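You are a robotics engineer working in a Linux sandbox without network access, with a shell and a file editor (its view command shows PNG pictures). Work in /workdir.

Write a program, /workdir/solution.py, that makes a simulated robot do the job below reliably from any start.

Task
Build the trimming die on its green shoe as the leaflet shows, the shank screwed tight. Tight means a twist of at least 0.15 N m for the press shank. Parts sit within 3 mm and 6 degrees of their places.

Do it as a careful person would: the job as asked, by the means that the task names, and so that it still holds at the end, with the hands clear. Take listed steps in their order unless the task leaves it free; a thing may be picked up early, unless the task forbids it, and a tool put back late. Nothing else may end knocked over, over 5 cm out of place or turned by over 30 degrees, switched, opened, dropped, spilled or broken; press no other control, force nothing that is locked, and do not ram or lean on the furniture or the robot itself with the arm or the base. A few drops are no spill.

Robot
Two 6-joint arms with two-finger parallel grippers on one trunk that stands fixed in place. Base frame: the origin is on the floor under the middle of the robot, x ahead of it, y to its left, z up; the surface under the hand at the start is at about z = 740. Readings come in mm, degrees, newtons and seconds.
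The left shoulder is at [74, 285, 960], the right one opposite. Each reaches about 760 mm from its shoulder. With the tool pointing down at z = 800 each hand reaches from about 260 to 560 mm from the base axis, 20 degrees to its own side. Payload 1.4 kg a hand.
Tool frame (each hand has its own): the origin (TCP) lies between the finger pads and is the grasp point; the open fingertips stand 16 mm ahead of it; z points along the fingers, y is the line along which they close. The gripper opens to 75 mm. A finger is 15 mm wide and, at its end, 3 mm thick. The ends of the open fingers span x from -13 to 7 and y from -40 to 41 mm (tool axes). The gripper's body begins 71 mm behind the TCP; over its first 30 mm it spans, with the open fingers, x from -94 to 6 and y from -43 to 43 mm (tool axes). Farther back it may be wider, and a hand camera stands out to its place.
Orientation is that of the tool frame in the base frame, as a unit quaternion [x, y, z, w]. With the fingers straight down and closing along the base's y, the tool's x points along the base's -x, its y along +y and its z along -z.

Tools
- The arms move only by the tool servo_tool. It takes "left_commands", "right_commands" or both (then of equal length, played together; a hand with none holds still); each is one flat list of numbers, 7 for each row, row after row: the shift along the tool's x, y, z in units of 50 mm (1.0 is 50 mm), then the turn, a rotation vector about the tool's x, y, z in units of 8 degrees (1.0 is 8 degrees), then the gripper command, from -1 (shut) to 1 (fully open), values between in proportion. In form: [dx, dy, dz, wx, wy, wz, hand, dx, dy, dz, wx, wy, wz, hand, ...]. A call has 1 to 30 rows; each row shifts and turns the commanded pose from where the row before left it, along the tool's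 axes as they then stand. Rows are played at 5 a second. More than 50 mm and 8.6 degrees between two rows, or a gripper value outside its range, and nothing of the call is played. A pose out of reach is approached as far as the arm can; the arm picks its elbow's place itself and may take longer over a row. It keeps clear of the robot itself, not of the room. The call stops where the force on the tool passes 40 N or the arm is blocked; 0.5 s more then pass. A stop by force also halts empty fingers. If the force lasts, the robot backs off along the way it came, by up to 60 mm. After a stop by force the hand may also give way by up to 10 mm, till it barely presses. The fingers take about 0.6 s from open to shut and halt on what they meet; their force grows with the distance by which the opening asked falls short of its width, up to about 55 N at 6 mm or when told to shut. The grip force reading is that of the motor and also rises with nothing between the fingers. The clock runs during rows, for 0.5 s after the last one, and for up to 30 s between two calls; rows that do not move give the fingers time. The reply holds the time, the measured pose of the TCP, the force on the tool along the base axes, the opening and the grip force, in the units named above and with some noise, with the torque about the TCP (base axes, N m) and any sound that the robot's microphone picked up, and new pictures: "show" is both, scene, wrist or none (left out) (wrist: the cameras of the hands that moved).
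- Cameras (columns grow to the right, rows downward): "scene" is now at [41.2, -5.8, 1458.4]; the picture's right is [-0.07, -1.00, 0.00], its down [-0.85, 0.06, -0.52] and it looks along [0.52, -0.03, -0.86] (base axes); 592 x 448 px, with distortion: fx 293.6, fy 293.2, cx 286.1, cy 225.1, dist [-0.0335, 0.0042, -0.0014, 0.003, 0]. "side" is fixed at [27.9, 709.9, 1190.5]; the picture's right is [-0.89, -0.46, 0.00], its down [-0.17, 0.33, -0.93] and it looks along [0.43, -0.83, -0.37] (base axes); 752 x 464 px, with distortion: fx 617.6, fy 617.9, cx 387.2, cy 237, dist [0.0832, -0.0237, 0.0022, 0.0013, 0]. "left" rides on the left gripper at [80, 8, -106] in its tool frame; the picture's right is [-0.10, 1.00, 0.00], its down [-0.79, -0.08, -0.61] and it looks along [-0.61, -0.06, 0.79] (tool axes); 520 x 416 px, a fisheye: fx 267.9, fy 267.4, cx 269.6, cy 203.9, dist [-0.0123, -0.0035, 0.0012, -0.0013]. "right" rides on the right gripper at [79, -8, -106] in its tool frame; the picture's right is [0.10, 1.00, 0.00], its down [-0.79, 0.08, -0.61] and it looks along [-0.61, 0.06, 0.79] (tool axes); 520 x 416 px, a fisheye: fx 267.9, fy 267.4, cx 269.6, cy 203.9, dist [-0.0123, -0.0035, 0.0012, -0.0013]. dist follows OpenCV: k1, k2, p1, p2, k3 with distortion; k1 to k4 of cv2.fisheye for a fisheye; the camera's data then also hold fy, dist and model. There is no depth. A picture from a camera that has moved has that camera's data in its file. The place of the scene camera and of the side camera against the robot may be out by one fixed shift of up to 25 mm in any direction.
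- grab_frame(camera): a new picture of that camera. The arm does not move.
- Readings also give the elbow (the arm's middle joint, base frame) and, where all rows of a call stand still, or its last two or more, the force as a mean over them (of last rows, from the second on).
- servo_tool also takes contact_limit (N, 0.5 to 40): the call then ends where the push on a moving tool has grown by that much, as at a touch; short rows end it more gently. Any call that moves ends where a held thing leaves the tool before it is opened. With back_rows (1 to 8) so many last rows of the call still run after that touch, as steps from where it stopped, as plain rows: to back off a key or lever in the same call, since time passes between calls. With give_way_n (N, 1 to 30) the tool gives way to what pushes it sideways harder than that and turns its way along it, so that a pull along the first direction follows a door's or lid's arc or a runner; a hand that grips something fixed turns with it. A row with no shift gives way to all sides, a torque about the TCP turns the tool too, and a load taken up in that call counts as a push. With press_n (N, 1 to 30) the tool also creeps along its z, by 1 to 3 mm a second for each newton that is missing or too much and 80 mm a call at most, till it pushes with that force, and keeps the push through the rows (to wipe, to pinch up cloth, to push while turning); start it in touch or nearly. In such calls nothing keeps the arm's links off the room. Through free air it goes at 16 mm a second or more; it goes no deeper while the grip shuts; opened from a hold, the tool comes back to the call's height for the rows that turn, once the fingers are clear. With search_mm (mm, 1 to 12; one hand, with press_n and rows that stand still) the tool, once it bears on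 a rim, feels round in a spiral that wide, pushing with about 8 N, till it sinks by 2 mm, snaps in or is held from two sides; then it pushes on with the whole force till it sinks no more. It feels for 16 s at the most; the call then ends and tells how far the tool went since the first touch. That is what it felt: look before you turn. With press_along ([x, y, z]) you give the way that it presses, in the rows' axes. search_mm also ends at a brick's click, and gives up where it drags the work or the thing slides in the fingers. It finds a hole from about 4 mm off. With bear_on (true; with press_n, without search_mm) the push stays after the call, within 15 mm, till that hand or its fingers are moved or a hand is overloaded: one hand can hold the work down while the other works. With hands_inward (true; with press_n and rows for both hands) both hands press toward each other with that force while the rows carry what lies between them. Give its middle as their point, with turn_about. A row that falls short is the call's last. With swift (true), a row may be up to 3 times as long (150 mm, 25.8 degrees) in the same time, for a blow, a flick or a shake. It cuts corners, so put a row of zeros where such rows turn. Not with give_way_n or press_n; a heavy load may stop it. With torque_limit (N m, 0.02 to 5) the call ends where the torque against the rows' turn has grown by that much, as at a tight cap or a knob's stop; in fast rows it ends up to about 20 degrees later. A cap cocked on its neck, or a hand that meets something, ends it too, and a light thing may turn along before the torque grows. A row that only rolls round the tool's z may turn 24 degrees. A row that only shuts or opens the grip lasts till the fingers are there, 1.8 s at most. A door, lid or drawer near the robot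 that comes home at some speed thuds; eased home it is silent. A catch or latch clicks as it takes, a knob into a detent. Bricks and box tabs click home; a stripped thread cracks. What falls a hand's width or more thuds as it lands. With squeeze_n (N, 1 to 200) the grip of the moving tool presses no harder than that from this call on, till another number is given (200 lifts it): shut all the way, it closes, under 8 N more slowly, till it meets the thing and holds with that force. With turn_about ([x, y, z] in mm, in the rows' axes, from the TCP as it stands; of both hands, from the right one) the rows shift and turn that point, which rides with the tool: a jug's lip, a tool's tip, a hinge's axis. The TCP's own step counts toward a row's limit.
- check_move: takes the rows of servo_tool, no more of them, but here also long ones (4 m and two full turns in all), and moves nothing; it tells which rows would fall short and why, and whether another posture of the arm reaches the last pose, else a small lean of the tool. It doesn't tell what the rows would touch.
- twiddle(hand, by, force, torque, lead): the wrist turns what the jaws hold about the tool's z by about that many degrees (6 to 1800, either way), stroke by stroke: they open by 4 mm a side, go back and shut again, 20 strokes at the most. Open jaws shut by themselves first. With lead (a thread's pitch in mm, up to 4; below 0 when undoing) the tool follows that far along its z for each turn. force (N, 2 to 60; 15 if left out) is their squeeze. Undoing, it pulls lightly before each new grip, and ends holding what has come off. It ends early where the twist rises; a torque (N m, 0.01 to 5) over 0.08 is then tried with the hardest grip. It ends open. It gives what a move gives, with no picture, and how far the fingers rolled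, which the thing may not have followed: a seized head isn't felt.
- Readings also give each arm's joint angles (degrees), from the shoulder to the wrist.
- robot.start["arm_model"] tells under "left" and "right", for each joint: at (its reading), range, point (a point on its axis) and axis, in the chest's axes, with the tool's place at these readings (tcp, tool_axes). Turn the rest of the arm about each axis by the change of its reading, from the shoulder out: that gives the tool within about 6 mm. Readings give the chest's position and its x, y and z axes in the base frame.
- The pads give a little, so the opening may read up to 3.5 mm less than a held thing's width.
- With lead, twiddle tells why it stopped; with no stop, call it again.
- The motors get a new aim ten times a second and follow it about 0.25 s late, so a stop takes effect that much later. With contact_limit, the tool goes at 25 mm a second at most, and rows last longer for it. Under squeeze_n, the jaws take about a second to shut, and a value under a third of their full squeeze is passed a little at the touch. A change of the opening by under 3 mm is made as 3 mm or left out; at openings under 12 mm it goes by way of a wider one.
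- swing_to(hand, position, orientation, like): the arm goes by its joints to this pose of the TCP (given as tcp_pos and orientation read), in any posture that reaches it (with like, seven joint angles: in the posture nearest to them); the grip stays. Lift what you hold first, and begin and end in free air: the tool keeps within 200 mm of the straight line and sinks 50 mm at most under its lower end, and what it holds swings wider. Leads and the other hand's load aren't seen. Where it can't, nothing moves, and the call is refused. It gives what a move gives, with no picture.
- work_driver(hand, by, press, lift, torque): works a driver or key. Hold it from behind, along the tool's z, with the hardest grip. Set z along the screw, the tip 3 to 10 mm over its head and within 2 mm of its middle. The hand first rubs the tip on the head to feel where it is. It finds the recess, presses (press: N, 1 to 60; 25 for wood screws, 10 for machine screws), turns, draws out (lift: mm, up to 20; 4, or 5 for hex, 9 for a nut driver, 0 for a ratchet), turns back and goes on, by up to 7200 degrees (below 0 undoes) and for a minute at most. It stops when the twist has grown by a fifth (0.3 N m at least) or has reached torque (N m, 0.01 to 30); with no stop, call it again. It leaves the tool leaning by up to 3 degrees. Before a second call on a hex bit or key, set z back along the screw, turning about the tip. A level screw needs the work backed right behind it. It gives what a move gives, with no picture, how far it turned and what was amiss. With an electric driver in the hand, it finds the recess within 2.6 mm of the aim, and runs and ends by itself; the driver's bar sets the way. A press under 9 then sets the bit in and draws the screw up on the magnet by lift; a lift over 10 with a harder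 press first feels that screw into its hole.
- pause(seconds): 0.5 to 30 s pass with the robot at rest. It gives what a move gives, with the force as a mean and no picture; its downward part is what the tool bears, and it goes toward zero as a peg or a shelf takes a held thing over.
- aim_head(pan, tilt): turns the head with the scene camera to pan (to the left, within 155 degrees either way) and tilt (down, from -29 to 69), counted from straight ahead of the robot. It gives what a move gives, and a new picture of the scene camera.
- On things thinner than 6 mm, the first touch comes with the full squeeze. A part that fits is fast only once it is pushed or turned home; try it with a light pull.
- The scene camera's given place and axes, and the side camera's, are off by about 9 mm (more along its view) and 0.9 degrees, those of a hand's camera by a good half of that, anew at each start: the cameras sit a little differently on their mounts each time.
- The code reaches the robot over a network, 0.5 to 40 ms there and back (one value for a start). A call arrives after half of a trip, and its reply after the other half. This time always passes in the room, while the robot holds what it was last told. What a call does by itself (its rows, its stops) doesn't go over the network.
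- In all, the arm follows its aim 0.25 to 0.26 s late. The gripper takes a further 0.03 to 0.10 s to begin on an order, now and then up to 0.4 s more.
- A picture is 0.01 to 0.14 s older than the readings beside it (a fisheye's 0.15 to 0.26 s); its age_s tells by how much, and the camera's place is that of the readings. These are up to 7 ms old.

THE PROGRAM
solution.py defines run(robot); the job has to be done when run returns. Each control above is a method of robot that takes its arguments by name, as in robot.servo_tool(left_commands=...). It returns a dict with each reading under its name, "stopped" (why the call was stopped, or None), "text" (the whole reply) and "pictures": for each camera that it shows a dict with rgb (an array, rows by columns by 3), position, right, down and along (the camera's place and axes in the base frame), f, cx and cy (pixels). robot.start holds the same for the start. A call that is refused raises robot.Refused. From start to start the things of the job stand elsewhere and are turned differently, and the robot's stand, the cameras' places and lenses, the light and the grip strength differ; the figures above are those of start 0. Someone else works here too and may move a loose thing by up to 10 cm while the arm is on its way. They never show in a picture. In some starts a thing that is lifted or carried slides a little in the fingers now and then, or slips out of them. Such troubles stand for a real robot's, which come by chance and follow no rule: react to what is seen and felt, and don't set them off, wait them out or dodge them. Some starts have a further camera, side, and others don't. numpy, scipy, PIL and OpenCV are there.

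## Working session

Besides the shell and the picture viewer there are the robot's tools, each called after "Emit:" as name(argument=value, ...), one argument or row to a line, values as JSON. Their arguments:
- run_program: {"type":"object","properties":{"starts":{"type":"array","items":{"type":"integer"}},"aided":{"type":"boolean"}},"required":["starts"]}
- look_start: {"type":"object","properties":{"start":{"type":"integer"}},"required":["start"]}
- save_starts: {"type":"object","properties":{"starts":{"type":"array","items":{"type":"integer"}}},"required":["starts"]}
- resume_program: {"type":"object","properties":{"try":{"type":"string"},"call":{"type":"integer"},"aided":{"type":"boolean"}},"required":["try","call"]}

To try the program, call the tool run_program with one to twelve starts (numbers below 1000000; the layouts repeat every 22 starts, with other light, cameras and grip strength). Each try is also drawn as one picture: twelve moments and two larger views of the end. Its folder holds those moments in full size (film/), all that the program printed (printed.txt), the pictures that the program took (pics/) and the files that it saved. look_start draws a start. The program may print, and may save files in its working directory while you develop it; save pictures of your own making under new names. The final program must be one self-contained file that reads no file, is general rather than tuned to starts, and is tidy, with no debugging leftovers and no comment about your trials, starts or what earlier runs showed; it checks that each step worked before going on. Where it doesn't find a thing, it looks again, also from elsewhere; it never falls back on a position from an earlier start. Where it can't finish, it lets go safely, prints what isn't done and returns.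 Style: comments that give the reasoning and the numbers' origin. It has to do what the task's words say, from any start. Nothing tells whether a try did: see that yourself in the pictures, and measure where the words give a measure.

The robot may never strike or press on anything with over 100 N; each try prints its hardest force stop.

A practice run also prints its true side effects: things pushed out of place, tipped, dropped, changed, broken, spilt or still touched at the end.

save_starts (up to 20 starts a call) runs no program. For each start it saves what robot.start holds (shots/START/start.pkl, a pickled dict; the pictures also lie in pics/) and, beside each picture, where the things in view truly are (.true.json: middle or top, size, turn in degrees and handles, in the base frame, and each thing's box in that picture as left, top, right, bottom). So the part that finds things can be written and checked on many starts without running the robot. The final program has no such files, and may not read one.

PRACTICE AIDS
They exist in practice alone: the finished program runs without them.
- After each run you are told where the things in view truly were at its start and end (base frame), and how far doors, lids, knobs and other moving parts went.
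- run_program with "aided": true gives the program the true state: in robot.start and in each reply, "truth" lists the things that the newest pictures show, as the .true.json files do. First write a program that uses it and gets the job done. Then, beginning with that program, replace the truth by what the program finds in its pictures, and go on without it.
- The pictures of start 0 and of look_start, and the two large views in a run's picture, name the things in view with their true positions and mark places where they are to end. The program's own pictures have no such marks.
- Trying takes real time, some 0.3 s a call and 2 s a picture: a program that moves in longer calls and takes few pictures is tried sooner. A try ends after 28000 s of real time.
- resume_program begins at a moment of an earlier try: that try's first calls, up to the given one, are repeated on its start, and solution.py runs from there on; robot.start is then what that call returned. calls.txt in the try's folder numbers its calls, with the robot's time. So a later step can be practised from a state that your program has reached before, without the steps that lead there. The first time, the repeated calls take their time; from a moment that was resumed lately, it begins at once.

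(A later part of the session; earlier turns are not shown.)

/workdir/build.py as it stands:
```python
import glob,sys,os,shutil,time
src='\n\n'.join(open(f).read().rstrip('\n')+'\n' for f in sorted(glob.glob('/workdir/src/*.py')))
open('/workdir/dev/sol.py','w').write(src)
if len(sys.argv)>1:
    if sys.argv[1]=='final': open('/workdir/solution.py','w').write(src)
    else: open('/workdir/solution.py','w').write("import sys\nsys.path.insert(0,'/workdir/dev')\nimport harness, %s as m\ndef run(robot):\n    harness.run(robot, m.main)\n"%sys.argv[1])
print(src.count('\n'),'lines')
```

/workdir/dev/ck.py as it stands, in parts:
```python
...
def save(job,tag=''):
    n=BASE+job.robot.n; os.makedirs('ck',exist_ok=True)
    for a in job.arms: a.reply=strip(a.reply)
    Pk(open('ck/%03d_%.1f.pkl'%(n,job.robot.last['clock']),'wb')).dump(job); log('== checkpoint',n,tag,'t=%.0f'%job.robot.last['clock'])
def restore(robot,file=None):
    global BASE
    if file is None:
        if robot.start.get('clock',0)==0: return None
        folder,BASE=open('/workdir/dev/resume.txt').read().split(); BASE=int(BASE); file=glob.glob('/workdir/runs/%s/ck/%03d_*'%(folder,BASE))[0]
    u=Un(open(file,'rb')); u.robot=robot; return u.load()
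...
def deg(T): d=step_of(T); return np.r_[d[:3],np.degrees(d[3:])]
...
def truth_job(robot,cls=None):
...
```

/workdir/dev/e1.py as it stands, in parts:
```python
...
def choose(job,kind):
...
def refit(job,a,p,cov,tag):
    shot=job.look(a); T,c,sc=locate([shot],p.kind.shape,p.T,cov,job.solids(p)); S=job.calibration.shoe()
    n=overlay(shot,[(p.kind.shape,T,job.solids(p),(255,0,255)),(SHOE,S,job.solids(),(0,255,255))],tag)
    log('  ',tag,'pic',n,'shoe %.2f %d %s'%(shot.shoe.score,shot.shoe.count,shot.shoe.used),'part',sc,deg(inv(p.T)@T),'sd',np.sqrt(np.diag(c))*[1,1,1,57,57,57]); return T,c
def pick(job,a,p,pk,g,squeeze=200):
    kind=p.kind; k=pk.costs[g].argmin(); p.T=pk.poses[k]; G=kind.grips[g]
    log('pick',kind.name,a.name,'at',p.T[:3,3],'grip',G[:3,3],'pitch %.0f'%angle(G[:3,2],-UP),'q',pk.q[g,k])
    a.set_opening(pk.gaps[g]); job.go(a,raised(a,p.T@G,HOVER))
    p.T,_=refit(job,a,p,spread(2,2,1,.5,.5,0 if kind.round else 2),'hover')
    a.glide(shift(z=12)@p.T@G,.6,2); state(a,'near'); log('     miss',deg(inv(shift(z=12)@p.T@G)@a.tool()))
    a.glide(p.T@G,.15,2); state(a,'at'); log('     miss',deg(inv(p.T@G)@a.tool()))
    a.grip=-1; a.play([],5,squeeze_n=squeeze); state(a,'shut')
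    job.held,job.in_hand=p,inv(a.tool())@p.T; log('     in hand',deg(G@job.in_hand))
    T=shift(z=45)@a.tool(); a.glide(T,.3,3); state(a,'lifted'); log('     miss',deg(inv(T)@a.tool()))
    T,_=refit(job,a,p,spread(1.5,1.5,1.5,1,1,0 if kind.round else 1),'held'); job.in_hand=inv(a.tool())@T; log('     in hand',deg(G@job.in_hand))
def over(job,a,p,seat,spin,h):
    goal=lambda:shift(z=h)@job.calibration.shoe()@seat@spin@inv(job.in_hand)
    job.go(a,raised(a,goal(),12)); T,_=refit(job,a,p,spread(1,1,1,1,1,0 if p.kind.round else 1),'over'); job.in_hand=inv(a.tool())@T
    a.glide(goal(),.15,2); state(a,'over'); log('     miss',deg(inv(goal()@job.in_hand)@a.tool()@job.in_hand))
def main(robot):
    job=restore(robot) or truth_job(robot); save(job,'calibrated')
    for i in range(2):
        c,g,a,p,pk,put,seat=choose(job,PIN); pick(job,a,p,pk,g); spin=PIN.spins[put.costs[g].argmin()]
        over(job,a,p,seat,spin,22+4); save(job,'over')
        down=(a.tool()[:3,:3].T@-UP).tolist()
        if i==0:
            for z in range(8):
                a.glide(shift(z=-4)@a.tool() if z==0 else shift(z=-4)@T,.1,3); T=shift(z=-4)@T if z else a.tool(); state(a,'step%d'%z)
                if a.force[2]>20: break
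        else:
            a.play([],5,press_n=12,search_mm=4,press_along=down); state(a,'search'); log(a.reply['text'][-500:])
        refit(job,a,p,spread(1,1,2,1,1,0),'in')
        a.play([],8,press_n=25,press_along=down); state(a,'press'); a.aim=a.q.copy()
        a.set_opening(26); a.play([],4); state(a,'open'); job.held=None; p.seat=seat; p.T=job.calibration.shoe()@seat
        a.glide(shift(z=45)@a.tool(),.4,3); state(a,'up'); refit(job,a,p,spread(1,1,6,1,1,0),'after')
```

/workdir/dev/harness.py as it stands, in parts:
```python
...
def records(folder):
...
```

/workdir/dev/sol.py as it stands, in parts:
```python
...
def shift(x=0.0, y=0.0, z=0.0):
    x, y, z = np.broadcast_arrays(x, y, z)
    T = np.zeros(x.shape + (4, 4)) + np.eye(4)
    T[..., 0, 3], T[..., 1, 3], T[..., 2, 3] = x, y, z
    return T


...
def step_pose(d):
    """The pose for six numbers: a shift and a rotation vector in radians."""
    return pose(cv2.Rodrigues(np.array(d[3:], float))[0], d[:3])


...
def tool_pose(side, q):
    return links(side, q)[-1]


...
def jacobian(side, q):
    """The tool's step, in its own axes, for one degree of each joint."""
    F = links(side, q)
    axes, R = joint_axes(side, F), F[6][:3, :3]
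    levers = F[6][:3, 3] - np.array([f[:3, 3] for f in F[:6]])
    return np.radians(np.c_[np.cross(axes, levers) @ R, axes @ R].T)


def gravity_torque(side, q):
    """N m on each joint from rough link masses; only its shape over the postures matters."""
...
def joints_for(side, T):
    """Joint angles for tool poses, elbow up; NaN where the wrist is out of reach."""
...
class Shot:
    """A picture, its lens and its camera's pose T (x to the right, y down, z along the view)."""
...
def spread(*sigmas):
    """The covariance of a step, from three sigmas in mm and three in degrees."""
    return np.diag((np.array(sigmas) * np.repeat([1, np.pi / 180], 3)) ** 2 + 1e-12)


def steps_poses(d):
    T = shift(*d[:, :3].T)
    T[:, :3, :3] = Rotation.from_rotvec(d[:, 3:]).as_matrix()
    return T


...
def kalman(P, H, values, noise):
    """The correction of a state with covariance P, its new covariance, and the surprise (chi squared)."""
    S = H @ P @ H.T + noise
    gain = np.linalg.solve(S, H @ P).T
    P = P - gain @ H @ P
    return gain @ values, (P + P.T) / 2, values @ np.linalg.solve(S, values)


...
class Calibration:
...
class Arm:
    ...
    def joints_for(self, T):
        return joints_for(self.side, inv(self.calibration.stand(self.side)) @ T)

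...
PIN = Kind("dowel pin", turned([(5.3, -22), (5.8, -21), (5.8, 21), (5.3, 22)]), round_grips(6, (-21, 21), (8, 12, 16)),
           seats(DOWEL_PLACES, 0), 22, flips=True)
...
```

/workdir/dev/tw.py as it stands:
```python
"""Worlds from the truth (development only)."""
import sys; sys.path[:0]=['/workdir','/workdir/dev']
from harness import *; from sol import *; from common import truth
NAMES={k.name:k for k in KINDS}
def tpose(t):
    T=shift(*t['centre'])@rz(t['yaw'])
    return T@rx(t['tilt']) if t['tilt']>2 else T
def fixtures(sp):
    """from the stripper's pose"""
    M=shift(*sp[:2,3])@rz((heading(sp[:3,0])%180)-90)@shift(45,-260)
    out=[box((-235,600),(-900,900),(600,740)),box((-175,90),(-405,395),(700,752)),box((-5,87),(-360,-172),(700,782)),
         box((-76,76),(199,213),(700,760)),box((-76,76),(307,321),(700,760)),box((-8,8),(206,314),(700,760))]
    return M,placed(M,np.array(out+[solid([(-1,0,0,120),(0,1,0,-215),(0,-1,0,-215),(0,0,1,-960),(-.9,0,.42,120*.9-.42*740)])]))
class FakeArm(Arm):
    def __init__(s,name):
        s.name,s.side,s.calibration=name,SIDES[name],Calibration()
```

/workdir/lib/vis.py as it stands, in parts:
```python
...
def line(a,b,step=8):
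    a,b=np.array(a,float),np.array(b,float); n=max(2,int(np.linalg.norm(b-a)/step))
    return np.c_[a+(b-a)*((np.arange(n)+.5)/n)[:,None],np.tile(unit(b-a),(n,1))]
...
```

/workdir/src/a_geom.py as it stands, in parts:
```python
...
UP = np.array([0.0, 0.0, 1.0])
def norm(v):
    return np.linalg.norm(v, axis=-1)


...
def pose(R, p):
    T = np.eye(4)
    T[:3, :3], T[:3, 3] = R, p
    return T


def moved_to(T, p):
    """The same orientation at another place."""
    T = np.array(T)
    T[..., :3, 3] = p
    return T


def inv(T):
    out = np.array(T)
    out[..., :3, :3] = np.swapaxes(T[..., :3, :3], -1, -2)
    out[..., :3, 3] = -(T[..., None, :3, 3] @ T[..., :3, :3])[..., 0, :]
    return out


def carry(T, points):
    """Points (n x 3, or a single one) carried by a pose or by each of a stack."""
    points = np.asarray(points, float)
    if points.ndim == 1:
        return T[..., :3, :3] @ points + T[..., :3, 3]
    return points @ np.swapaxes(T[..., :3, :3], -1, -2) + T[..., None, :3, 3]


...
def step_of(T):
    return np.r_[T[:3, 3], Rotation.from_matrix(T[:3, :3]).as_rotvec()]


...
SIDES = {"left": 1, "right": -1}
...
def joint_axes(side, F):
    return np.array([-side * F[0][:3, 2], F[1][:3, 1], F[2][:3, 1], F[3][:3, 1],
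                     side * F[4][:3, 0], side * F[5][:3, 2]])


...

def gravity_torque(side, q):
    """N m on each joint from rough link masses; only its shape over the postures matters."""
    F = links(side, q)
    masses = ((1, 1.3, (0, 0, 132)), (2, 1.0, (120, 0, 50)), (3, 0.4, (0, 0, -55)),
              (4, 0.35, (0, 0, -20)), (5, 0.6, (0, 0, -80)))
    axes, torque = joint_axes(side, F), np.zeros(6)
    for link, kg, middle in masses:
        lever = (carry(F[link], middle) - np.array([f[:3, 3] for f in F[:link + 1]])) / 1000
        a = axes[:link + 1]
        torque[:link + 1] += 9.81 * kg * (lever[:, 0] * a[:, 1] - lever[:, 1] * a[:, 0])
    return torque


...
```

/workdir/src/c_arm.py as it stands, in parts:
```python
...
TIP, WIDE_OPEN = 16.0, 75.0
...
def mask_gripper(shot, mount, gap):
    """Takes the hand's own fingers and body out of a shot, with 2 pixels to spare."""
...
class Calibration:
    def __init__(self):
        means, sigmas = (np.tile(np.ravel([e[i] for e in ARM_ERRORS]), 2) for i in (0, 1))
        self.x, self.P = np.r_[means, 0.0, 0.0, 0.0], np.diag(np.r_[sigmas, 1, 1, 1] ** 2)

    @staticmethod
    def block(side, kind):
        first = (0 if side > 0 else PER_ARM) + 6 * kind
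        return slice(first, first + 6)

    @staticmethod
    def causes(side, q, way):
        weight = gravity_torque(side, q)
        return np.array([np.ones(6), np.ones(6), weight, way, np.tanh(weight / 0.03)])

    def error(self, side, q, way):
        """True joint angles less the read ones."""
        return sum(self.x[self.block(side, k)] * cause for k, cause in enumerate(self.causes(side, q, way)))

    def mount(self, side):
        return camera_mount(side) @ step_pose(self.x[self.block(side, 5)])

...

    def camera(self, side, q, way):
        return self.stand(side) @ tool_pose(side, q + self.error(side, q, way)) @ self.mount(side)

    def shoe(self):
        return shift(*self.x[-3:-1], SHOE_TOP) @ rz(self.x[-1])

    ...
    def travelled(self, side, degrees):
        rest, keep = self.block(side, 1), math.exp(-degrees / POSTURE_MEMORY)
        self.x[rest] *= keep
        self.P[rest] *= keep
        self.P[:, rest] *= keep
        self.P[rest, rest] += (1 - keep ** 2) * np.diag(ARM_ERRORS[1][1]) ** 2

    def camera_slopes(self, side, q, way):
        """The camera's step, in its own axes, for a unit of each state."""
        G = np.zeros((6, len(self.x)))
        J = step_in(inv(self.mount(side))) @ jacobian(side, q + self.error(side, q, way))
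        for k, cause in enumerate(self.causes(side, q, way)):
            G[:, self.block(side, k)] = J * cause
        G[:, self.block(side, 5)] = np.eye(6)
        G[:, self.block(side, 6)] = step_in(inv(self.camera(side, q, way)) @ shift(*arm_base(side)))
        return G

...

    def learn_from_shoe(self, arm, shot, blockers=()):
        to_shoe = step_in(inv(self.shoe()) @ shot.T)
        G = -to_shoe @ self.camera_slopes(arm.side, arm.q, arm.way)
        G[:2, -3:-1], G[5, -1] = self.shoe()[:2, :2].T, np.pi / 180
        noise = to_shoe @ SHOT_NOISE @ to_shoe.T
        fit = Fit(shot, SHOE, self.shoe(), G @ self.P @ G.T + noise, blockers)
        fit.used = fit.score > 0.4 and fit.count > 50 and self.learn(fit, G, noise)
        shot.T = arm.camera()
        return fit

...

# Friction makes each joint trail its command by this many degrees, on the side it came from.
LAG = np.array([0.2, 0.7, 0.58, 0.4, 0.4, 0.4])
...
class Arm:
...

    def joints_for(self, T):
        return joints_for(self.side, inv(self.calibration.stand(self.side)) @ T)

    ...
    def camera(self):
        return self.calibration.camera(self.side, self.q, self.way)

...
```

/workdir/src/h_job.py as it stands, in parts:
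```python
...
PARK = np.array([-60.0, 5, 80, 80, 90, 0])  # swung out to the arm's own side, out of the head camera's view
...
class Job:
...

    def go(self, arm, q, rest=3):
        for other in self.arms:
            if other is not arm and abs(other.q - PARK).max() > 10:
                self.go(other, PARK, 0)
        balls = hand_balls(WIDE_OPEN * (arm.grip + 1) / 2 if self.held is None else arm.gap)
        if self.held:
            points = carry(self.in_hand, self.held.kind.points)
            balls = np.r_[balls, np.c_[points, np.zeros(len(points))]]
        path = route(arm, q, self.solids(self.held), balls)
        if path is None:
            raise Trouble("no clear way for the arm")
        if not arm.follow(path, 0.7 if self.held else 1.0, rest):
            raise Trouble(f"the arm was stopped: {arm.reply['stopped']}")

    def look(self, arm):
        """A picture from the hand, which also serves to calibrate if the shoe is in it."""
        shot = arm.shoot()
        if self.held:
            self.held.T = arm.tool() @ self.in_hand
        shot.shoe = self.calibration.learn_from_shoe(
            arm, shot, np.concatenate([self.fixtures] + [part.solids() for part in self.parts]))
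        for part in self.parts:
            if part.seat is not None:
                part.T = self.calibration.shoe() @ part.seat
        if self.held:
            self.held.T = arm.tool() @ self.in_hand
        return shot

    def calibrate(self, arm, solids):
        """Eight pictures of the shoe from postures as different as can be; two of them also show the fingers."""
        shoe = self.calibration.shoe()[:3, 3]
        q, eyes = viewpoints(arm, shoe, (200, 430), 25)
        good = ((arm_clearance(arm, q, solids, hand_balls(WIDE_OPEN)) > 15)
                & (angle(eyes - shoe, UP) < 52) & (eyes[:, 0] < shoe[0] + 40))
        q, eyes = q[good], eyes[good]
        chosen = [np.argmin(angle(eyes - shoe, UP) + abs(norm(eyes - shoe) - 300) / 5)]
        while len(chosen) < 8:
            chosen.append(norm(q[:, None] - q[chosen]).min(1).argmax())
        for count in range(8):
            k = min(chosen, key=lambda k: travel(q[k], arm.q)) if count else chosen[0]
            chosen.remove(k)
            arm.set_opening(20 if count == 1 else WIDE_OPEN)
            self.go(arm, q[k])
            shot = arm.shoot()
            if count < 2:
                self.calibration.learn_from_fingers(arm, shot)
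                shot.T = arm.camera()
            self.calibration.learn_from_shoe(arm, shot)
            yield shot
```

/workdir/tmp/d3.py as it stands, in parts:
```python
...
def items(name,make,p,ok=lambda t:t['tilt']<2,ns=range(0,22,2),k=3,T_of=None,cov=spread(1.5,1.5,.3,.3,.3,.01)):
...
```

```bash
cd /workdir && cut -c1-260 runs/012_start13/log.txt | head -50; ls runs/012_start13/ov runs/012_start13/ck
```

```text
== checkpoint 39 calibrated t=85
pick dowel pin left at [394.  11. 774.] grip [ 0.  0. 20.] pitch 0 q [ 47.66  47.67  81.22  51.35  89.5  -73.35]
   hover pic 1 shoe 0.69 147 True part [0.44] [ 0.25 -0.12 -0.1  -0.01  0.08 -0.  ] sd [0.56 0.4  0.8  0.23 0.35 0.  ]
   near t 96.8 tool [392.22  12.17 803.45] F [ 1.3 -0.3  1.1] Tq [0.03 0.05 0.01] gap 24.2 aim-q [ 0.2   0.62  0.2  -0.19  0.47  0.11]  
     miss [ 0.35 -2.01  2.46  0.29  0.01 -0.31]
   at t 98.3 tool [391.97  12.75 792.02] F [-0.2  1.3  1.2] Tq [ 0.01  0.04 -0.02] gap 24.2 aim-q [ 0.19  0.49  0.49 -0.66  0.38 -0.63]  
     miss [ 0.72 -2.53  1.89  0.58  0.2  -0.22]
   shut t 100.1 tool [392.75  12.19 791.78] F [ 0.  -0.7  0.3] Tq [0.   0.02 0.04] gap 10.8 aim-q [ 0.22  0.46  0.49 -0.43  0.39 -0.52]  
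     in hand [ 0.69  1.69  2.14  0.39 -0.13 -0.14]
   lifted t 102.2 tool [392.99  14.38 832.41] F [-1.  -0.1 -2.7] Tq [-0.05  0.01  0.03] gap 10.8 aim-q [-0.13 -1.2  -0.65  0.42  0.2  -0.05]  
     miss [ 1.99 -0.88  4.38  0.55  0.38  0.26]
   held pic 2 shoe 0.68 148 True part [0.65] [ 2.14 -1.64 -1.48 -0.62  0.72  0.  ] sd [0.64 0.41 0.86 0.38 0.4  0.  ]
     in hand [ 2.83  0.06  0.65 -0.22  0.58 -0.14]
   over pic 3 shoe 0.68 193 True part [0.48] [-0.45 -0.16  0.53  0.02 -0.18  0.  ] sd [0.55 0.39 0.7  0.42 0.37 0.  ]
   over t 112.9 tool [452.73  66.19 828.08] F [-0.3 -0.6  0.8] Tq [ 0.08 -0.01 -0.03] gap 10.8 aim-q [-0.29  0.73  0.42 -0.41 -0.61  0.33]  
     miss [-0.09  1.07 -0.7   0.18 -0.19 -0.01]
== checkpoint 51 over t=113
   step0 t 114.6 tool [452.18  67.38 822.73] F [0.  0.2 0.6] Tq [ 0.04  0.01 -0.02] gap 10.8 aim-q [-0.15  0.56  0.53 -0.5  -0.42  0.35]  
   step1 t 116.3 tool [454.11  67.14 820.24] F [1.4 0.2 6.1] Tq [ 0.07 -0.01 -0.01] gap 10.8 aim-q [-0.07  0.99  0.4   0.08 -0.26  0.33]  
   step2 t 118.0 tool [453.99  66.65 819.66] F [-0.5  0.1  3.1] Tq [0.01 0.02 0.  ] gap 10.8 aim-q [ 0.29  1.27  0.73 -0.51  0.58  0.2 ]  
   step3 t 120.0 tool [454.06  66.67 817.9 ] F [ 1.6 -0.6  4.3] Tq [ 0.06  0.1  -0.01] gap 10.8 aim-q [ 0.29  1.57  0.72 -0.64  0.57  0.07]  
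   step4 t 121.9 tool [454.18  66.66 817.07] F [0.7 0.1 5.7] Tq [0.08 0.07 0.01] gap 10.8 aim-q [ 0.27  1.9   0.91 -1.    0.47  0.07]  
   step5 t 124.0 tool [454.15  66.59 816.09] F [0.6 0.4 6.4] Tq [0.1  0.09 0.04] gap 10.8 aim-q [ 0.26  2.02  1.02 -1.32  0.49  0.17]  
   step6 t 126.4 tool [454.18  66.3  815.52] F [1.4 0.6 9.9] Tq [ 0.12  0.04 -0.01] gap 10.8 aim-q [ 0.24  2.3   1.25 -1.76  0.5   0.23]  
   step7 t 128.9 tool [454.01  66.45 813.03] F [ 0.8  0.7 10.3] Tq [0.13 0.1  0.03] gap 10.8 aim-q [ 0.28  2.62  0.94 -1.67  0.58  0.33]  
   in pic 4 shoe 0.61 187 True part [0.28] [ 0.05 -1.03  1.53  0.07 -0.46  0.  ] sd [0.82 0.48 0.98 0.93 0.78 0.  ]
   press t 131.1 tool [454.97  66.47 798.69] F [-3.5  4.2 17.8] Tq [0.24 0.24 0.05] gap 10.8 aim-q [0.32 0.67 0.73 0.03 0.68 0.36]  
   open t 132.6 tool [460.39  62.41 798.38] F [-2.3  3.  17. ] Tq [ 0.21  0.31 -0.01] gap 26.0 aim-q [ 0.08 -0.31  0.6   1.01  0.37 -0.  ]  
   up t 134.5 tool [459.9   64.31 803.04] F [-3.8  2.1  0.5] Tq [-0.01  0.01 -0.01] gap 25.7 aim-q [-0.25 -3.44 -3.83  6.11 -0.1   0.02]  
   after pic 5 shoe 0.63 173 True part [0.6] [-0.75  0.33  1.44 -0.47 -1.03  0.  ] sd [0.67 0.53 0.92 0.59 0.69 0.  ]
pick dowel pin right at [ 386. -122.  774.] grip [-4.7   0.   22.47] pitch 36 q [ 35.91  23.6  125.86   5.11 116.05  42.99]
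   hover pic 6 shoe 0.75 225 True part [0.4] [-0.71 -0.07  1.    0.13 -0.24 -0.  ] sd [0.65 0.4  0.53 0.22 0.35 0.  ]
   near t 144.6 tool [ 380.05 -120.86  809.47] F [-0.3  0.1  1.2] Tq [0.02 0.05 0.  ] gap 23.9 aim-q [ 0.29  0.83  0.44 -0.33  0.73  0.43]  
     miss [ 0.44 -0.1  -0.34 -0.23  0.19  0.06]
   at t 146.3 tool [ 379.16 -120.52  796.86] F [-0.4 -0.4  2.3] Tq [ 0.02  0.05 -0.02] gap 23.9 aim-q [ 0.16  0.74  0.44 -0.46  0.66  0.36]  
     miss [ 1.56  0.03 -0.4  -0.13  0.28 -0.08]
   shut t 148.0 tool [ 379.26 -120.33  796.87] F [ 0.7 -0.1  1.1] Tq [0.01 0.   0.05] gap 10.8 aim-q [ 0.16  0.73  0.45 -0.45  0.65  0.15]  
     in hand [ 1.55 -0.3   0.61 -0.19 -0.27  0.05]
   lifted t 150.2 tool [ 378.63 -121.99  840.9 ] F [ 0.4  0.7 -1.9] Tq [0.05 0.   0.03] gap 10.8 aim-q [-0.12 -0.62 -0.92  0.63  0.4   0.22]  
     miss [ 0.76 -1.76  0.64  0.1   0.02  0.03]
   held pic 7 shoe 0.71 225 True part [0.52] [-0.18  0.38  0.43 -0.71  0.26 -0.  ] sd [0.69 0.39 0.48 0.35 0.6  0.  ]
     in hand [ 1.37  0.08  1.04 -0.9  -0.02  0.05]
Traceback (most recent call last):
  File "/workdir/dev/harness.py", line 54, in run
    try: main(r)
         ~~~~^^^
  File "/workdir/dev/e1.py", line 36, in main
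    over(job,a,p,seat,spin,22+4); save(job,'over')
    ~~~~^^^^^^^^^^^^^^^^^^^^^^^^
  File "/workdir/dev/e1.py", line 30, in over
runs/012_start13/ck:
039_85.0.pkl
051_112.9.pkl

runs/012_start13/ov:
001.jpg
002.jpg
003.jpg
004.jpg
005.jpg
006.jpg
007.jpg
```

```bash
cd /workdir
cat > tmp/s1.py <<'E'
import sys; sys.path[:0]=['/workdir/dev']
from harness import *; from sol import *
def track(folder):
    L=records(folder); out=[]; aim={}
    for n in SIDES: aim[n]=tool_pose(SIDES[n],Arm(type('R',(),{'start':L[0][2]}),n,Calibration()).q)
    for name,k,r in L[1:]:
        if name!='servo_tool': continue
        if 'press_n' in k or r['stopped']: print(r['text'][-420:]); break
        for n,s in SIDES.items():
            if n+'_commands' not in k: continue
            rows=np.reshape(k[n+'_commands'],(-1,7))
            for row in rows: aim[n]=aim[n]@step_pose(row[:6]*ROW_UNITS)
            a=Arm(type('R',(),{'start':r}),n,Calibration()); T=tool_pose(s,a.q); J=jacobian(s,a.q)*180/np.pi
            if abs(rows[-2:,:6]).max()>0: continue
            F=np.array(r.get(n+'_mean force',r[n+'_ft_force'])); w=np.r_[F@T[:3,:3]/1000,np.array(r[n+'_torque'])@T[:3,:3]]
            out.append((s,joints_for(s,aim[n])-a.q,-J.T@w,a.q,F,w))
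    return out
if __name__=='__main__':
    o=track('runs/012_start13')
    for f in sorted(glob.glob('runs/009*')): o+=track(f)
    X=np.array([v[2] for v in o]); Y=np.array([v[1] for v in o]); print(len(o))
    for j in range(6):
        k=(X[:,j]@Y[:,j])/(Y[:,j]@Y[:,j]); print(j,'Nm/deg %.3f  Nm/rad %.1f resid Nm %.3f  sd Y %.2f'%(k,k*57.3,np.std(X[:,j]-k*Y[:,j]),Y[:,j].std()))
    for v in o[16:30]: print(v[1],v[2])
E
python3 tmp/s1.py
```

```text
.3]
right_mean force: [-0.69, 2.38, -2.2]
right_torque: [-0.01, -0.06, -0.01]
right_finger_gap: 74.4
right_finger_force: 0.0
right_joint angles: [-59.8, 5.1, 0.0, 80.2, 81.8, 91.3, -0.7]
right_elbow: [81.9, -338.2, 1223.3]
left joints allow a turn about the tool's z of: [210.0, -30.0]
chest position: [-0.5, -0.1, 960.1]
chest axes: [[1.0, 0.0, 0.0003], [0.0, 1.0, 0.0], [-0.0003, 0.0, 1.0]]
head pan, tilt: [3.4, 62.0]
401
0 Nm/deg 0.002  Nm/rad 0.1 resid Nm 0.367  sd Y 10.41
1 Nm/deg nan  Nm/rad nan resid Nm nan  sd Y nan
2 Nm/deg nan  Nm/rad nan resid Nm nan  sd Y nan
3 Nm/deg nan  Nm/rad nan resid Nm nan  sd Y nan
4 Nm/deg -0.002  Nm/rad -0.1 resid Nm 0.089  sd Y 5.62
5 Nm/deg 0.000  Nm/rad 0.0 resid Nm 0.128  sd Y 5.67
[-0.24  0.34 -0.89  0.8   0.31 -0.15] [-0.08 -0.4  -0.9  -0.5   0.15 -0.1 ]
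[-0.1   0.16  0.72 -0.56 -0.44  0.45] [ 0.01  0.35  0.59  0.17  0.14 -0.03]
[ 0.13  1.16 -0.17 -0.11  0.22 -0.35] [ 0.18  0.63  0.38  0.03 -0.07  0.  ]
[ 0.07  0.82 -0.06 -0.05  0.51  0.05] [ 0.24  0.24  0.07 -0.08 -0.1  -0.01]
[ 0.06  0.68  0.23 -0.56  0.42 -0.69] [ 0.24  0.25 -0.27 -0.4  -0.11 -0.04]
[ 0.08  0.65  0.24 -0.34  0.42 -0.58] [ 0.05  0.4   0.33  0.1  -0.03 -0.02]
[-0.26 -1.08 -0.92  0.5   0.24 -0.11] [-0.15 -0.92 -0.59 -0.05  0.21 -0.06]
[-0.46  0.63 -0.84  0.4   0.09  0.6 ] [-0.32 -0.21 -0.36 -0.23  0.12  0.07]
[-0.41  0.87  0.07 -0.31 -0.6   0.34] [-0.15  0.33  0.14 -0.06  0.    0.04]
[-0.27  0.69  0.18 -0.4  -0.4   0.36] [-0.18  0.26 -0.08 -0.24  0.05  0.06]
[-0.19  1.13  0.05  0.19 -0.25  0.34] [-0.02  1.29  0.92  0.2   0.06 -0.03]
[ 0.17  1.4   0.37 -0.4   0.59  0.21] [ 0.21  1.41  0.97  0.19  0.06 -0.04]
[ 0.17  1.71  0.36 -0.57  0.59  0.08] [ 0.3   2.12  1.38  0.16  0.09 -0.04]
[ 0.15  2.04  0.55 -1.03  0.49  0.07] [ 0.28  2.49  1.51  0.1   0.1  -0.04]
```

```bash
cd /workdir && cat > tmp/s2.py <<'E'
import sys; sys.path[:0]=['/workdir/dev','/workdir/tmp']
from s1 import *
import io,contextlib
with contextlib.redirect_stdout(io.StringIO()):
    o=track('runs/012_start13')
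    for f in sorted(glob.glob('runs/009*')): o+=track(f)
o=[v for v in o if abs(v[1]).max()<3]
X=np.array([v[2] for v in o]); Y=np.array([v[1] for v in o]); print(len(o))
for j in range(6):
    A=np.c_[Y[:,j],np.ones(len(Y))]; k=np.linalg.lstsq(A,X[:,j],rcond=None)[0]; print(j,'Nm/rad %.1f off %.2f resid Nm %.3f  sd Y %.2f mean %.2f'%(k[0]*57.3,k[1],np.std(X[:,j]-A@k),Y[:,j].std(),Y[:,j].mean()))
L=records('runs/012_start13')
for n,k,r in L:
    if 'press_n' in k: print([l for l in r['text'].split('\n') if not l.startswith('right')]); print(r.keys())
E
python3 tmp/s2.py
```

```text
391
0 Nm/rad 29.2 off 0.02 resid Nm 0.334  sd Y 0.30 mean -0.01
1 Nm/rad -2.6 off -0.05 resid Nm 0.555  sd Y 0.78 mean 0.02
2 Nm/rad 57.5 off -0.08 resid Nm 0.747  sd Y 0.62 mean 0.01
3 Nm/rad -12.4 off -0.11 resid Nm 0.731  sd Y 0.48 mean -0.08
4 Nm/rad -1.1 off -0.01 resid Nm 0.088  sd Y 0.49 mean 0.00
5 Nm/rad 3.8 off -0.02 resid Nm 0.125  sd Y 0.45 mean 0.03
['clock: 131.1', 'left_tcp_pos: [452.0, 56.1, 799.0]', 'left_orientation: [-0.484, 0.874, -0.021, 0.023]', 'left_ft_force: [-3.5, 4.2, 17.8]', 'left_mean force: [-1.97, 2.81, 15.83]', 'left_torque: [0.24, 0.24, 0.05]', 'left_finger_gap: 10.8', 'left_finger_force: 50.0', 'left_joint angles: [26.8, 48.0, 0.0, 78.3, 50.2, 90.9, 84.8]', 'left_elbow: [253.1, 203.1, 1136.9]', "left joints allow a turn about the tool's z of: [210.0, -30.0]", 'chest position: [-0.5, -0.1, 960.1]', 'chest axes: [[1.0, 0.0, 0.0003], [0.0, 1.0, 0.0], [-0.0003, 0.0, 1.0]]', 'head pan, tilt: [3.4, 62.0]']
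dict_keys(['stopped', 'text', 'clock', 'left_tcp_pos', 'left_orientation', 'left_ft_force', 'left_mean force', 'left_torque', 'left_finger_gap', 'left_finger_force', 'left_joint angles', 'left_elbow', 'right_tcp_pos', 'right_orientation', 'right_ft_force', 'right_mean force', 'right_torque', 'right_finger_gap', 'right_finger_force', 'right_joint angles', 'right_elbow', "left joints allow a turn about the tool's z of", 'chest position', 'chest axes', 'head pan, tilt', 'pictures'])
```

```bash
cd /workdir && sed -i "s/r.get(n+'_mean force',r\[n+'_ft_force'\])/r[n+'_ft_force']/" tmp/s1.py && python3 tmp/s2.py | head -7
```

```text
391
0 Nm/rad 26.5 off -0.00 resid Nm 0.363  sd Y 0.30 mean -0.01
1 Nm/rad -0.9 off -0.03 resid Nm 0.567  sd Y 0.78 mean 0.02
2 Nm/rad 54.0 off -0.07 resid Nm 0.688  sd Y 0.62 mean 0.01
3 Nm/rad -11.2 off -0.10 resid Nm 0.670  sd Y 0.48 mean -0.08
4 Nm/rad -1.2 off 0.01 resid Nm 0.116  sd Y 0.49 mean 0.00
5 Nm/rad 3.8 off -0.02 resid Nm 0.114  sd Y 0.45 mean 0.03
```

```bash
cd /workdir && cat > tmp/s3.py <<'E'
import sys; sys.path[:0]=['/workdir/dev']
from harness import *; from sol import *
from scipy.optimize import least_squares
R=lambda r,n:Arm(type('R',(),{'start':r}),n,Calibration())
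res=[];P=[]
for f in sorted(glob.glob('runs/009*')+glob.glob('runs/011*')):
    L=records(f)
    for n,s in SIDES.items():
        aim=tool_pose(s,R(L[0][2],n).q); rows_=[]
        for name,k,r in L[1:]:
            if name!='servo_tool' or n+'_commands' not in k: continue
            rows=np.reshape(k[n+'_commands'],(-1,7)); A=[aim]
            for row in rows: A.append(A[-1]@step_pose(row[:6]*ROW_UNITS))
            aim=A[-1]
            if r['stopped'] or any('out of reach' in x for x in r): break
            if abs(rows[-2:,:6]).max()>0 or abs(rows[:,:6]).max()==0: continue
            Q=joints_for(s,np.array(A)); m=max(0,len(Q)-7); d=Q[-1]-Q[m]; d2=Q[-1]-Q[-5]
            rows_.append((aim,R(r,n).q,np.sign(d)*(abs(d)>2*LAG)*(np.sign(d)==np.sign(d2))))
        if len(rows_)<12: continue
        A=np.array([v[0] for v in rows_]); q=np.array([v[1] for v in rows_]); w=np.array([v[2] for v in rows_]); g=np.array([gravity_torque(s,x) for x in q]); c=A[:,:3,3].mean(0)
        def r_(p):
            e=joints_for(s,shift(*c)@step_pose(p[:6]*[1,1,1,.01,.01,.01])@shift(*-c)@A)-q
            return np.r_[((e-p[6:12]*g-w*(p[12:18]+p[18:24]*abs(g)))*abs(w)).ravel()/.15,p[:6]/5,p[6:12]/.3,p[18:24]/.3]
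        o=least_squares(r_,np.r_[np.zeros(12),LAG,np.zeros(6)]); P.append(o.x); e=o.fun[:w.size].reshape(w.shape)*.15; res.append(np.where(w!=0,e,np.nan))
P=np.array(P); print(len(P))
for nm,i in (('X',0),('grav',6),('band',12),('band*g',18)): print(nm,np.round(P[:,i:i+6].mean(0),3).tolist(),np.round(P[:,i:i+6].std(0),3).tolist())
print('resid',np.nanstd(np.vstack(res),0)); print('g',g.mean(0),g.std(0))
E
python3 tmp/s3.py
```

```text
29
X [0.225, -0.086, -0.24, -0.013, 0.046, 0.027] [0.683, 0.382, 1.146, 0.166, 0.288, 0.144]
grav [0.0, -0.009, -0.015, -0.037, -0.19, 0.0] [0.0, 0.019, 0.048, 0.291, 0.166, 0.0]
band [0.268, 0.201, 0.235, 0.343, 0.453, 0.421] [0.035, 0.188, 1.568, 0.149, 0.058, 0.07]
band*g [-0.0, 0.071, 0.056, 0.124, 0.134, 0.0] [0.0, 0.023, 0.317, 0.282, 0.111, 0.0]
resid [0.12 0.19 0.31 0.25 0.14 0.17]
g [ 0.    8.01  4.89  0.38 -0.01  0.  ] [0.   1.72 0.35 0.36 0.16 0.  ]
```

```bash
cd /workdir && python3 - <<'E'
s=open('src/a_geom.py').read()
a=s.index('def gravity_torque'); b=s.index('def joints_for')
s=s[:a]+'''# Rough link masses as (link, newtons, middle); only the shape of their torque over the postures matters.
LINK_WEIGHTS = ((1, 12.8, (0, 0, 132)), (2, 9.8, (120, 0, 50)), (3, 3.9, (0, 0, -55)),
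                (4, 3.4, (0, 0, -20)), (5, 5.9, (0, 0, -80)))


def joint_torques(side, q, weights):
    """N m on each joint from forces that pull straight down."""
    F = links(side, q)
    axes, origins, torque = joint_axes(side, F), np.array([f[:3, 3] for f in F[:6]]), np.zeros(6)
    for link, newtons, middle in weights:
        lever = (carry(F[link], middle) - origins) / 1000
        torque[:link + 1] += newtons * (lever[:, 0] * axes[:, 1] - lever[:, 1] * axes[:, 0])[:link + 1]
    return torque


'''+s[b:]
open('src/a_geom.py','w').write(s)
s=open('src/c_arm.py').read()
a=s.index('    @staticmethod\n    def causes'); b=s.index('    def mount(self')
s=s[:a]+'''    def error(self, side, causes):
        """True joint angles less the read ones, given what each of the first five kinds goes with."""
        return sum(self.x[self.block(side, k)] * cause for k, cause in enumerate(causes))

'''+s[b:]
s=s.replace("def camera(self, side, q, way):","def camera(self, side, q, causes):").replace("q + self.error(side, q, way)","q + self.error(side, causes)")
s=s.replace("def camera_slopes(self, side, q, way):","def camera_slopes(self, side, q, causes):").replace("enumerate(self.causes(side, q, way))","enumerate(causes)").replace("inv(self.camera(side, q, way))","inv(self.camera(side, q, causes))")
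s=s.replace("self.camera_slopes(arm.side, arm.q, arm.way)","self.camera_slopes(*shot.taken)").replace("        shot.T = arm.camera()\n        return fit","        shot.T = self.camera(*shot.taken)\n        return fit").replace("def learn_from_shoe(self, arm, shot,","def learn_from_shoe(self, shot,")
a=s.index('# Friction makes each joint')
s=s[:a]+'''# The joints are springs with friction. These figures come from comparing commands with readings.
GIVE = np.degrees([1 / 80, 1 / 80, 1 / 80, 1 / 10, 1 / 10, 1 / 10])  # degrees for a N m
LAG = np.array([0.27, 0.21, 0.2, 0.35, 0.45, 0.42])  # degrees by which a moving joint trails its command
LAG_BY_LOAD = np.array([0, 0.07, 0.065, 0.13, 0.13, 0])  # and so many more for each N m that it bears
STILL = np.array([0.03, 0.06, 0.06, 0.08, 0.1, 0.15])  # joint moves too small to be worth making
ROW_MM, ROW_DEGREES, ROWS_PER_CALL = 44.0, 7.6, 30  # a little under the limits of servo_tool
ROW_UNITS = np.repeat([50.0, math.radians(8)], 3)


class Arm:
    def __init__(self, robot, name, calibration):
        self.robot, self.name, self.side, self.calibration = robot, name, SIDES[name], calibration
        self.q, self.grip = None, 1.0
        self.load = (0.0, np.zeros(3))  # newtons that pull the tool down (a push counts below 0), and where
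        self.way = np.zeros(6)  # for each joint, which way it last ran
        self.trim = np.zeros((6, 2))  # learnt for each joint: an offset of its command, and more lag
        self.doubt = np.tile(np.diag([0.3, 0.1]) ** 2, (6, 1, 1))
        self.read(robot.start)
        self.aim = self.q.copy()  # the joint angles of the commanded pose, which is never reported

    def read(self, reply):
        reading = lambda key: np.array(reply[f"{self.name}_{key}"], float)
        T = pose(Rotation.from_quat(reading("orientation")).as_matrix(), reading("tcp_pos"))
        q = np.delete(reading("joint angles"), 2)
        # The pose and the joint angles are both rounded; blend them by their precision.
        J, miss = jacobian(self.side, q), step_of(inv(tool_pose(self.side, q)) @ T)
        q = q + kalman(0.04 ** 2 * np.eye(6), J, miss, spread(0.1, 0.1, 0.1, 0.07, 0.07, 0.07))[0]
        if self.q is not None:
            self.calibration.travelled(self.side, norm(q - self.q))
        self.q, self.reply = q, reply
        self.gap, self.force = float(reading("finger_gap")), reading("ft_force")

    def strain(self, q, way):
        """What the calibration's errors go with, and how far the command has to lead the joints."""
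        extra = joint_torques(self.side, q, [(6, *self.load)])
        torque = joint_torques(self.side, q, LINK_WEIGHTS) + extra
        lead = self.trim[:, 0] + way * (LAG + LAG_BY_LOAD * abs(torque) + self.trim[:, 1]) - GIVE * extra
        return np.array([np.ones(6), np.ones(6), torque, way, np.tanh(torque / 0.03)]), lead

    def state(self):
        return self.side, self.q, self.strain(self.q, self.way)[0]

    def joints(self):
        return self.q + self.calibration.error(self.side, self.state()[2])

    def links(self, q):
        stand = self.calibration.stand(self.side)
        return [stand @ F for F in links(self.side, q)]

    def joints_for(self, T):
        return joints_for(self.side, inv(self.calibration.stand(self.side)) @ T)

    def tool(self):
        return self.links(self.joints())[6]

    def play(self, aims, rest=0, **options):
        """Sends one row for each set of commanded joint angles, then rows that stand still."""
        poses = tool_pose(self.side, np.vstack([self.aim, *aims]))
        rows = []
        for whole in inv(poses[:-1]) @ poses[1:]:
            step = step_of(whole)
            count = math.ceil(max(norm(step[:3]) / 49.5, math.degrees(norm(step[3:])) / 8.5, 0.1))
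            parts = steps_poses(np.linspace(0, step, count + 1))
            rows += [np.r_[step_of(part) / ROW_UNITS, self.grip] for part in inv(parts[:-1]) @ parts[1:]]
        rows += [np.r_[np.zeros(6), self.grip]] * rest
        for first in range(0, len(rows), ROWS_PER_CALL):
            commands = np.ravel(rows[first:first + ROWS_PER_CALL]).tolist()
            self.read(self.robot.servo_tool(**{f"{self.name}_commands": commands}, **options))
            if self.reply["stopped"] or any("out of reach" in key for key in self.reply):
                # The robot now aims at about where it stands.
                self.aim, self.trim[:, 0], self.doubt[:, 0, 0] = self.q.copy(), 0, 1
                return False
        self.aim = aims[-1] if len(aims) else self.aim
        return True

    def follow(self, path, pace=1.0, rest=0, free=True, **options):
        """Moves along straight lines between true joint angles, at that share of the top speed."""
        path = np.vstack([self.joints(), *path])
        fine = np.vstack([path[:1]] + [np.linspace(a, b, 13)[1:] for a, b in zip(path, path[1:])])
        poses = tool_pose(self.side, fine)
        steps = inv(poses[:-1]) @ poses[1:]
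        length = np.r_[0, np.cumsum(np.maximum(norm(steps[:, :3, 3]) / ROW_MM, np.degrees(
            Rotation.from_matrix(steps[:, :3, :3]).magnitude()) / ROW_DEGREES) + 1e-9)]
        # Short rows at both ends keep the arm from overshooting and leave room for the lag.
        count = math.ceil(length[-1] / pace + 1.3)
        speeds = np.minimum(1, np.minimum(0.4 + 0.4 * np.arange(count), 0.3 + 0.35 * np.arange(count)[::-1]) / pace)
        marks = np.cumsum(speeds) / speeds.sum() * length[-1]
        way, turned, aims, run = self.way, path[0], [], np.zeros(6)
        for q in np.array([np.interp(marks, length, column) for column in fine.T]).T:
            turning = abs(q - turned) > STILL
            run = np.where(turning, np.where(np.sign(q - turned) == way, run, 0) + abs(q - turned), run)
            way, turned = np.where(turning, np.sign(q - turned), way), np.where(turning, q, turned)
            causes, lead = self.strain(q, way)
            aims.append(q - self.calibration.error(self.side, causes) + lead)
        done = self.play(aims, rest, **options)
        self.way = way
        self.doubt += np.diag([0.02, 0.01]) ** 2 * (1 + norm(path[-1] - path[0]))
        if done and free:
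            self.learn_trim(path[-1] - self.joints(), run)
        return done

    def learn_trim(self, miss, run):
        """A joint that has run some way in free air ought to end on its mark; its miss corrects the lead."""
        for j in np.nonzero(run > 0.5)[0]:
            change, self.doubt[j], _ = kalman(self.doubt[j], np.array([[1, self.way[j]]]), miss[[j]], 0.15 ** 2)
            self.trim[j] += change

    def glide(self, T, pace=1.0, rest=0, **options):
        """Moves the tool along a straight line."""
        start = self.tool()
        step = step_of(inv(start) @ T)
        count = math.ceil(norm(step[:3]) / 15 + 0.01)
        path = self.joints_for(start @ steps_poses(np.linspace(0, step, count + 1)[1:]))
        return np.isfinite(path).all() and self.follow(path, pace, rest, **options)

    def set_opening(self, gap):
        """The fingers follow with the next rows."""
        self.grip = float(np.clip(2 * gap / WIDE_OPEN - 1, -1, 1))

    def shoot(self):
        picture = self.robot.grab_frame(camera=self.name)["pictures"][self.name]
        shot = Shot(picture, self.calibration.camera(*self.state()))
        shot.taken = self.state()
        mask_gripper(shot, self.calibration.mount(self.side), self.gap)
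        return shot
'''
open('src/c_arm.py','w').write(s)
s=open('src/h_job.py').read()
s=s.replace("            arm, shot, np.conc","            shot, np.conc").replace("shot.T = arm.camera()","shot.T = self.calibration.camera(*shot.taken)").replace("learn_from_shoe(arm, shot)","learn_from_shoe(shot)")
s=s.replace('''    def go(self, arm, q, rest=3):
        for other in self.arms:
            if other is not arm and abs(other.q - PARK).max() > 10:
                self.go(other, PARK, 0)
''','''    def take_turn(self, arm):
        """Only one arm is over the bench at a time."""
        for other in self.arms:
            if other is not arm and abs(other.q - PARK).max() > 10:
                self.go(other, PARK, 0)

    def go(self, arm, q, rest=3):
''').replace("        shoe = self.calibration.shoe()[:3, 3]\n        q, eyes","        self.take_turn(arm)\n        shoe = self.calibration.shoe()[:3, 3]\n        q, eyes")
open('src/h_job.py','w').write(s)
s=open('dev/e1.py').read()
s=s.replace("    a.set_opening(pk.gaps[g]);","    job.take_turn(a); a.set_opening(pk.gaps[g]);")
s=s.replace("T=shift(z=45)@a.tool(); a.glide(T,.3,3);","T=shift(z=45)@a.tool(); a.load=(WEIGHT[kind.name],job.in_hand[:3,3]); a.glide(T,.3,3);")
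s=s[:s.index('def main')]+'''WEIGHT={'dowel pin':.4,'die block':3.,'guide pillar':1.9,'stop collar':.4,'stripper plate':3.5,'die spring':.2,'punch plate':3.5,'guide bush':.4,'punch':4,'press shank':1.2}
def push(job,a,goal,F,step=5,mix=.5,rest=1):
    """one step towards the goal (tool pose) with force F"""
    now=a.tool(); d=step_of(inv(now)@goal); T=moved_to(now@step_pose(np.r_[0,0,0,d[3:]*mix]),now[:3,3]-UP*step)
    a.load=(WEIGHT[job.held.kind.name]-F,job.in_hand[:3,3]); a.glide(T,.12,rest,free=False)
    e=deg(inv(goal@job.in_hand)@a.tool()@job.in_hand); log('   push %4.1f'%F,'t',a.reply['clock'],'left',e,'F',a.force,np.array(a.reply[a.name+'_torque']),a.reply['stopped'] or ''); return e[2]
def insert(job,a,p,seat,spin,fmax=36):
    goal=job.calibration.shoe()@seat@spin@inv(job.in_hand); F=4; left=push(job,a,goal,F,8,1)
    while True:
        new=push(job,a,goal,F,min(6,max(left+1,1)))
        if left-new<1:
            if F>=fmax or a.reply['stopped']: break
            F=min(F*1.5,fmax)
        left=new
    push(job,a,goal,0,0,0,2)
def release(job,a,p,seat,gap):
    a.load=(0,np.zeros(3)); a.set_opening(gap); a.glide(a.tool(),.2,3,free=False); state(a,'open'); job.held=None; p.seat=seat; p.T=job.calibration.shoe()@seat
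    a.glide(shift(z=45)@a.tool(),.4,3); state(a,'up'); refit(job,a,p,spread(1,1,4,1,1,0 if p.kind.round else 1),'after')
def main(robot):
    job=restore(robot) or truth_job(robot); save(job,'calibrated')
    for i in range(4):
        c,g,a,p,pk,put,seat=choose(job,PIN); pick(job,a,p,pk,g); spin=PIN.spins[put.costs[g].argmin()]
        over(job,a,p,seat,spin,22+4); insert(job,a,p,seat,spin)
        if i<2:
            q0=a.aim.copy()
            for j,d in ((0,2),(3,4),(4,4),(5,3)):
                for sg in (1,-1):
                    a.play([q0+np.eye(6)[j]*d*sg],3); J=jacobian(a.side,a.q)*57.3; R=tool_pose(a.side,a.q)[:3,:3]
                    log('   probe',j,'aim-q',a.aim-a.q,'tau',-J.T@np.r_[a.force@R/1000,np.array(a.reply[a.name+'_torque'])@R],'F',a.force)
            a.play([q0],3)
        release(job,a,p,seat,26); save(job,'pin')
'''
open('dev/e1.py','w').write(s)
E
python3 build.py e1
```

```text
1213 lines
```

Emit:
run_program(
  starts=[13],
)

```text
start 13: the program ran to its end; ended at 281 s after 164 calls; force stops 3, the hardest at 45 N; side effects: none; picture: runs/013_start13/film.png
truly, at the start (base frame, mm): die shoe middle [480.0, 30.0, 768.0], turned -90.0 degrees; dowel pin middle [386.0, -122.0, 774.0], turned 107.0 degrees; dowel pin middle [277.0, -265.0, 762.0], turned -36.0 degrees; dowel pin middle [272.0, -343.0, 762.0], turned 178.0 degrees; dowel pin middle [394.0, 11.0, 774.0], turned 74.0 degrees; die block middle [316.0, 392.0, 761.0], turned -95.0 degrees; guide pillar middle [546.0, -185.0, 819.0], turned -90.0 degrees; stop collar middle [273.0, -308.0, 752.0], turned 78.0 degrees; die spring middle [352.0, -71.0, 766.0], turned -12.0 degrees; guide bush middle [310.0, 0.0, 761.0], turned -16.0 degrees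; die block middle [310.0, 229.0, 761.0], turned -29.0 degrees; guide pillar middle [546.0, -285.0, 819.0], turned -90.0 degrees; stop collar middle [443.0, -274.0, 764.0], turned -144.0 degrees; die spring middle [337.0, -391.0, 754.0], turned 35.0 degrees; guide bush middle [430.0, -345.0, 761.0], turned -105.0 degrees; stripper plate middle [435.0, 290.0, 764.0], turned -90.0 degrees
truly, at the end (base frame, mm): die shoe middle [480.0, 32.0, 768.0], turned -90.0 degrees; dowel pin middle [456.0, -17.0, 806.0], turned 151.0 degrees; dowel pin middle [481.0, -103.0, 758.0], turned -42.0 degrees; dowel pin middle [505.0, 70.0, 783.0], turned 150.0 degrees; dowel pin middle [455.0, 70.0, 785.0], turned -105.0 degrees; die block middle [316.0, 392.0, 761.0], turned -95.0 degrees; guide pillar middle [546.0, -185.0, 819.0], turned -90.0 degrees; stop collar middle [273.0, -308.0, 752.0], turned 78.0 degrees; die spring middle [352.0, -71.0, 766.0], turned -12.0 degrees; guide bush middle [310.0, 0.0, 761.0], turned -16.0 degrees; die block middle [310.0, 230.0, 761.0], turned -29.0 degrees; guide pillar middle [546.0, -285.0, 819.0], turned -90.0 degrees; stop collar middle [443.0, -274.0, 764.0], turned -144.0 degrees; die spring middle [337.0, -391.0, 754.0], turned 35.0 degrees; guide bush middle [430.0, -345.0, 761.0], turned -105.0 degrees; stripper plate middle [435.0, 290.0, 764.0], turned -90.0 degrees
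calls 164 clock 281.3 cpu 4
```

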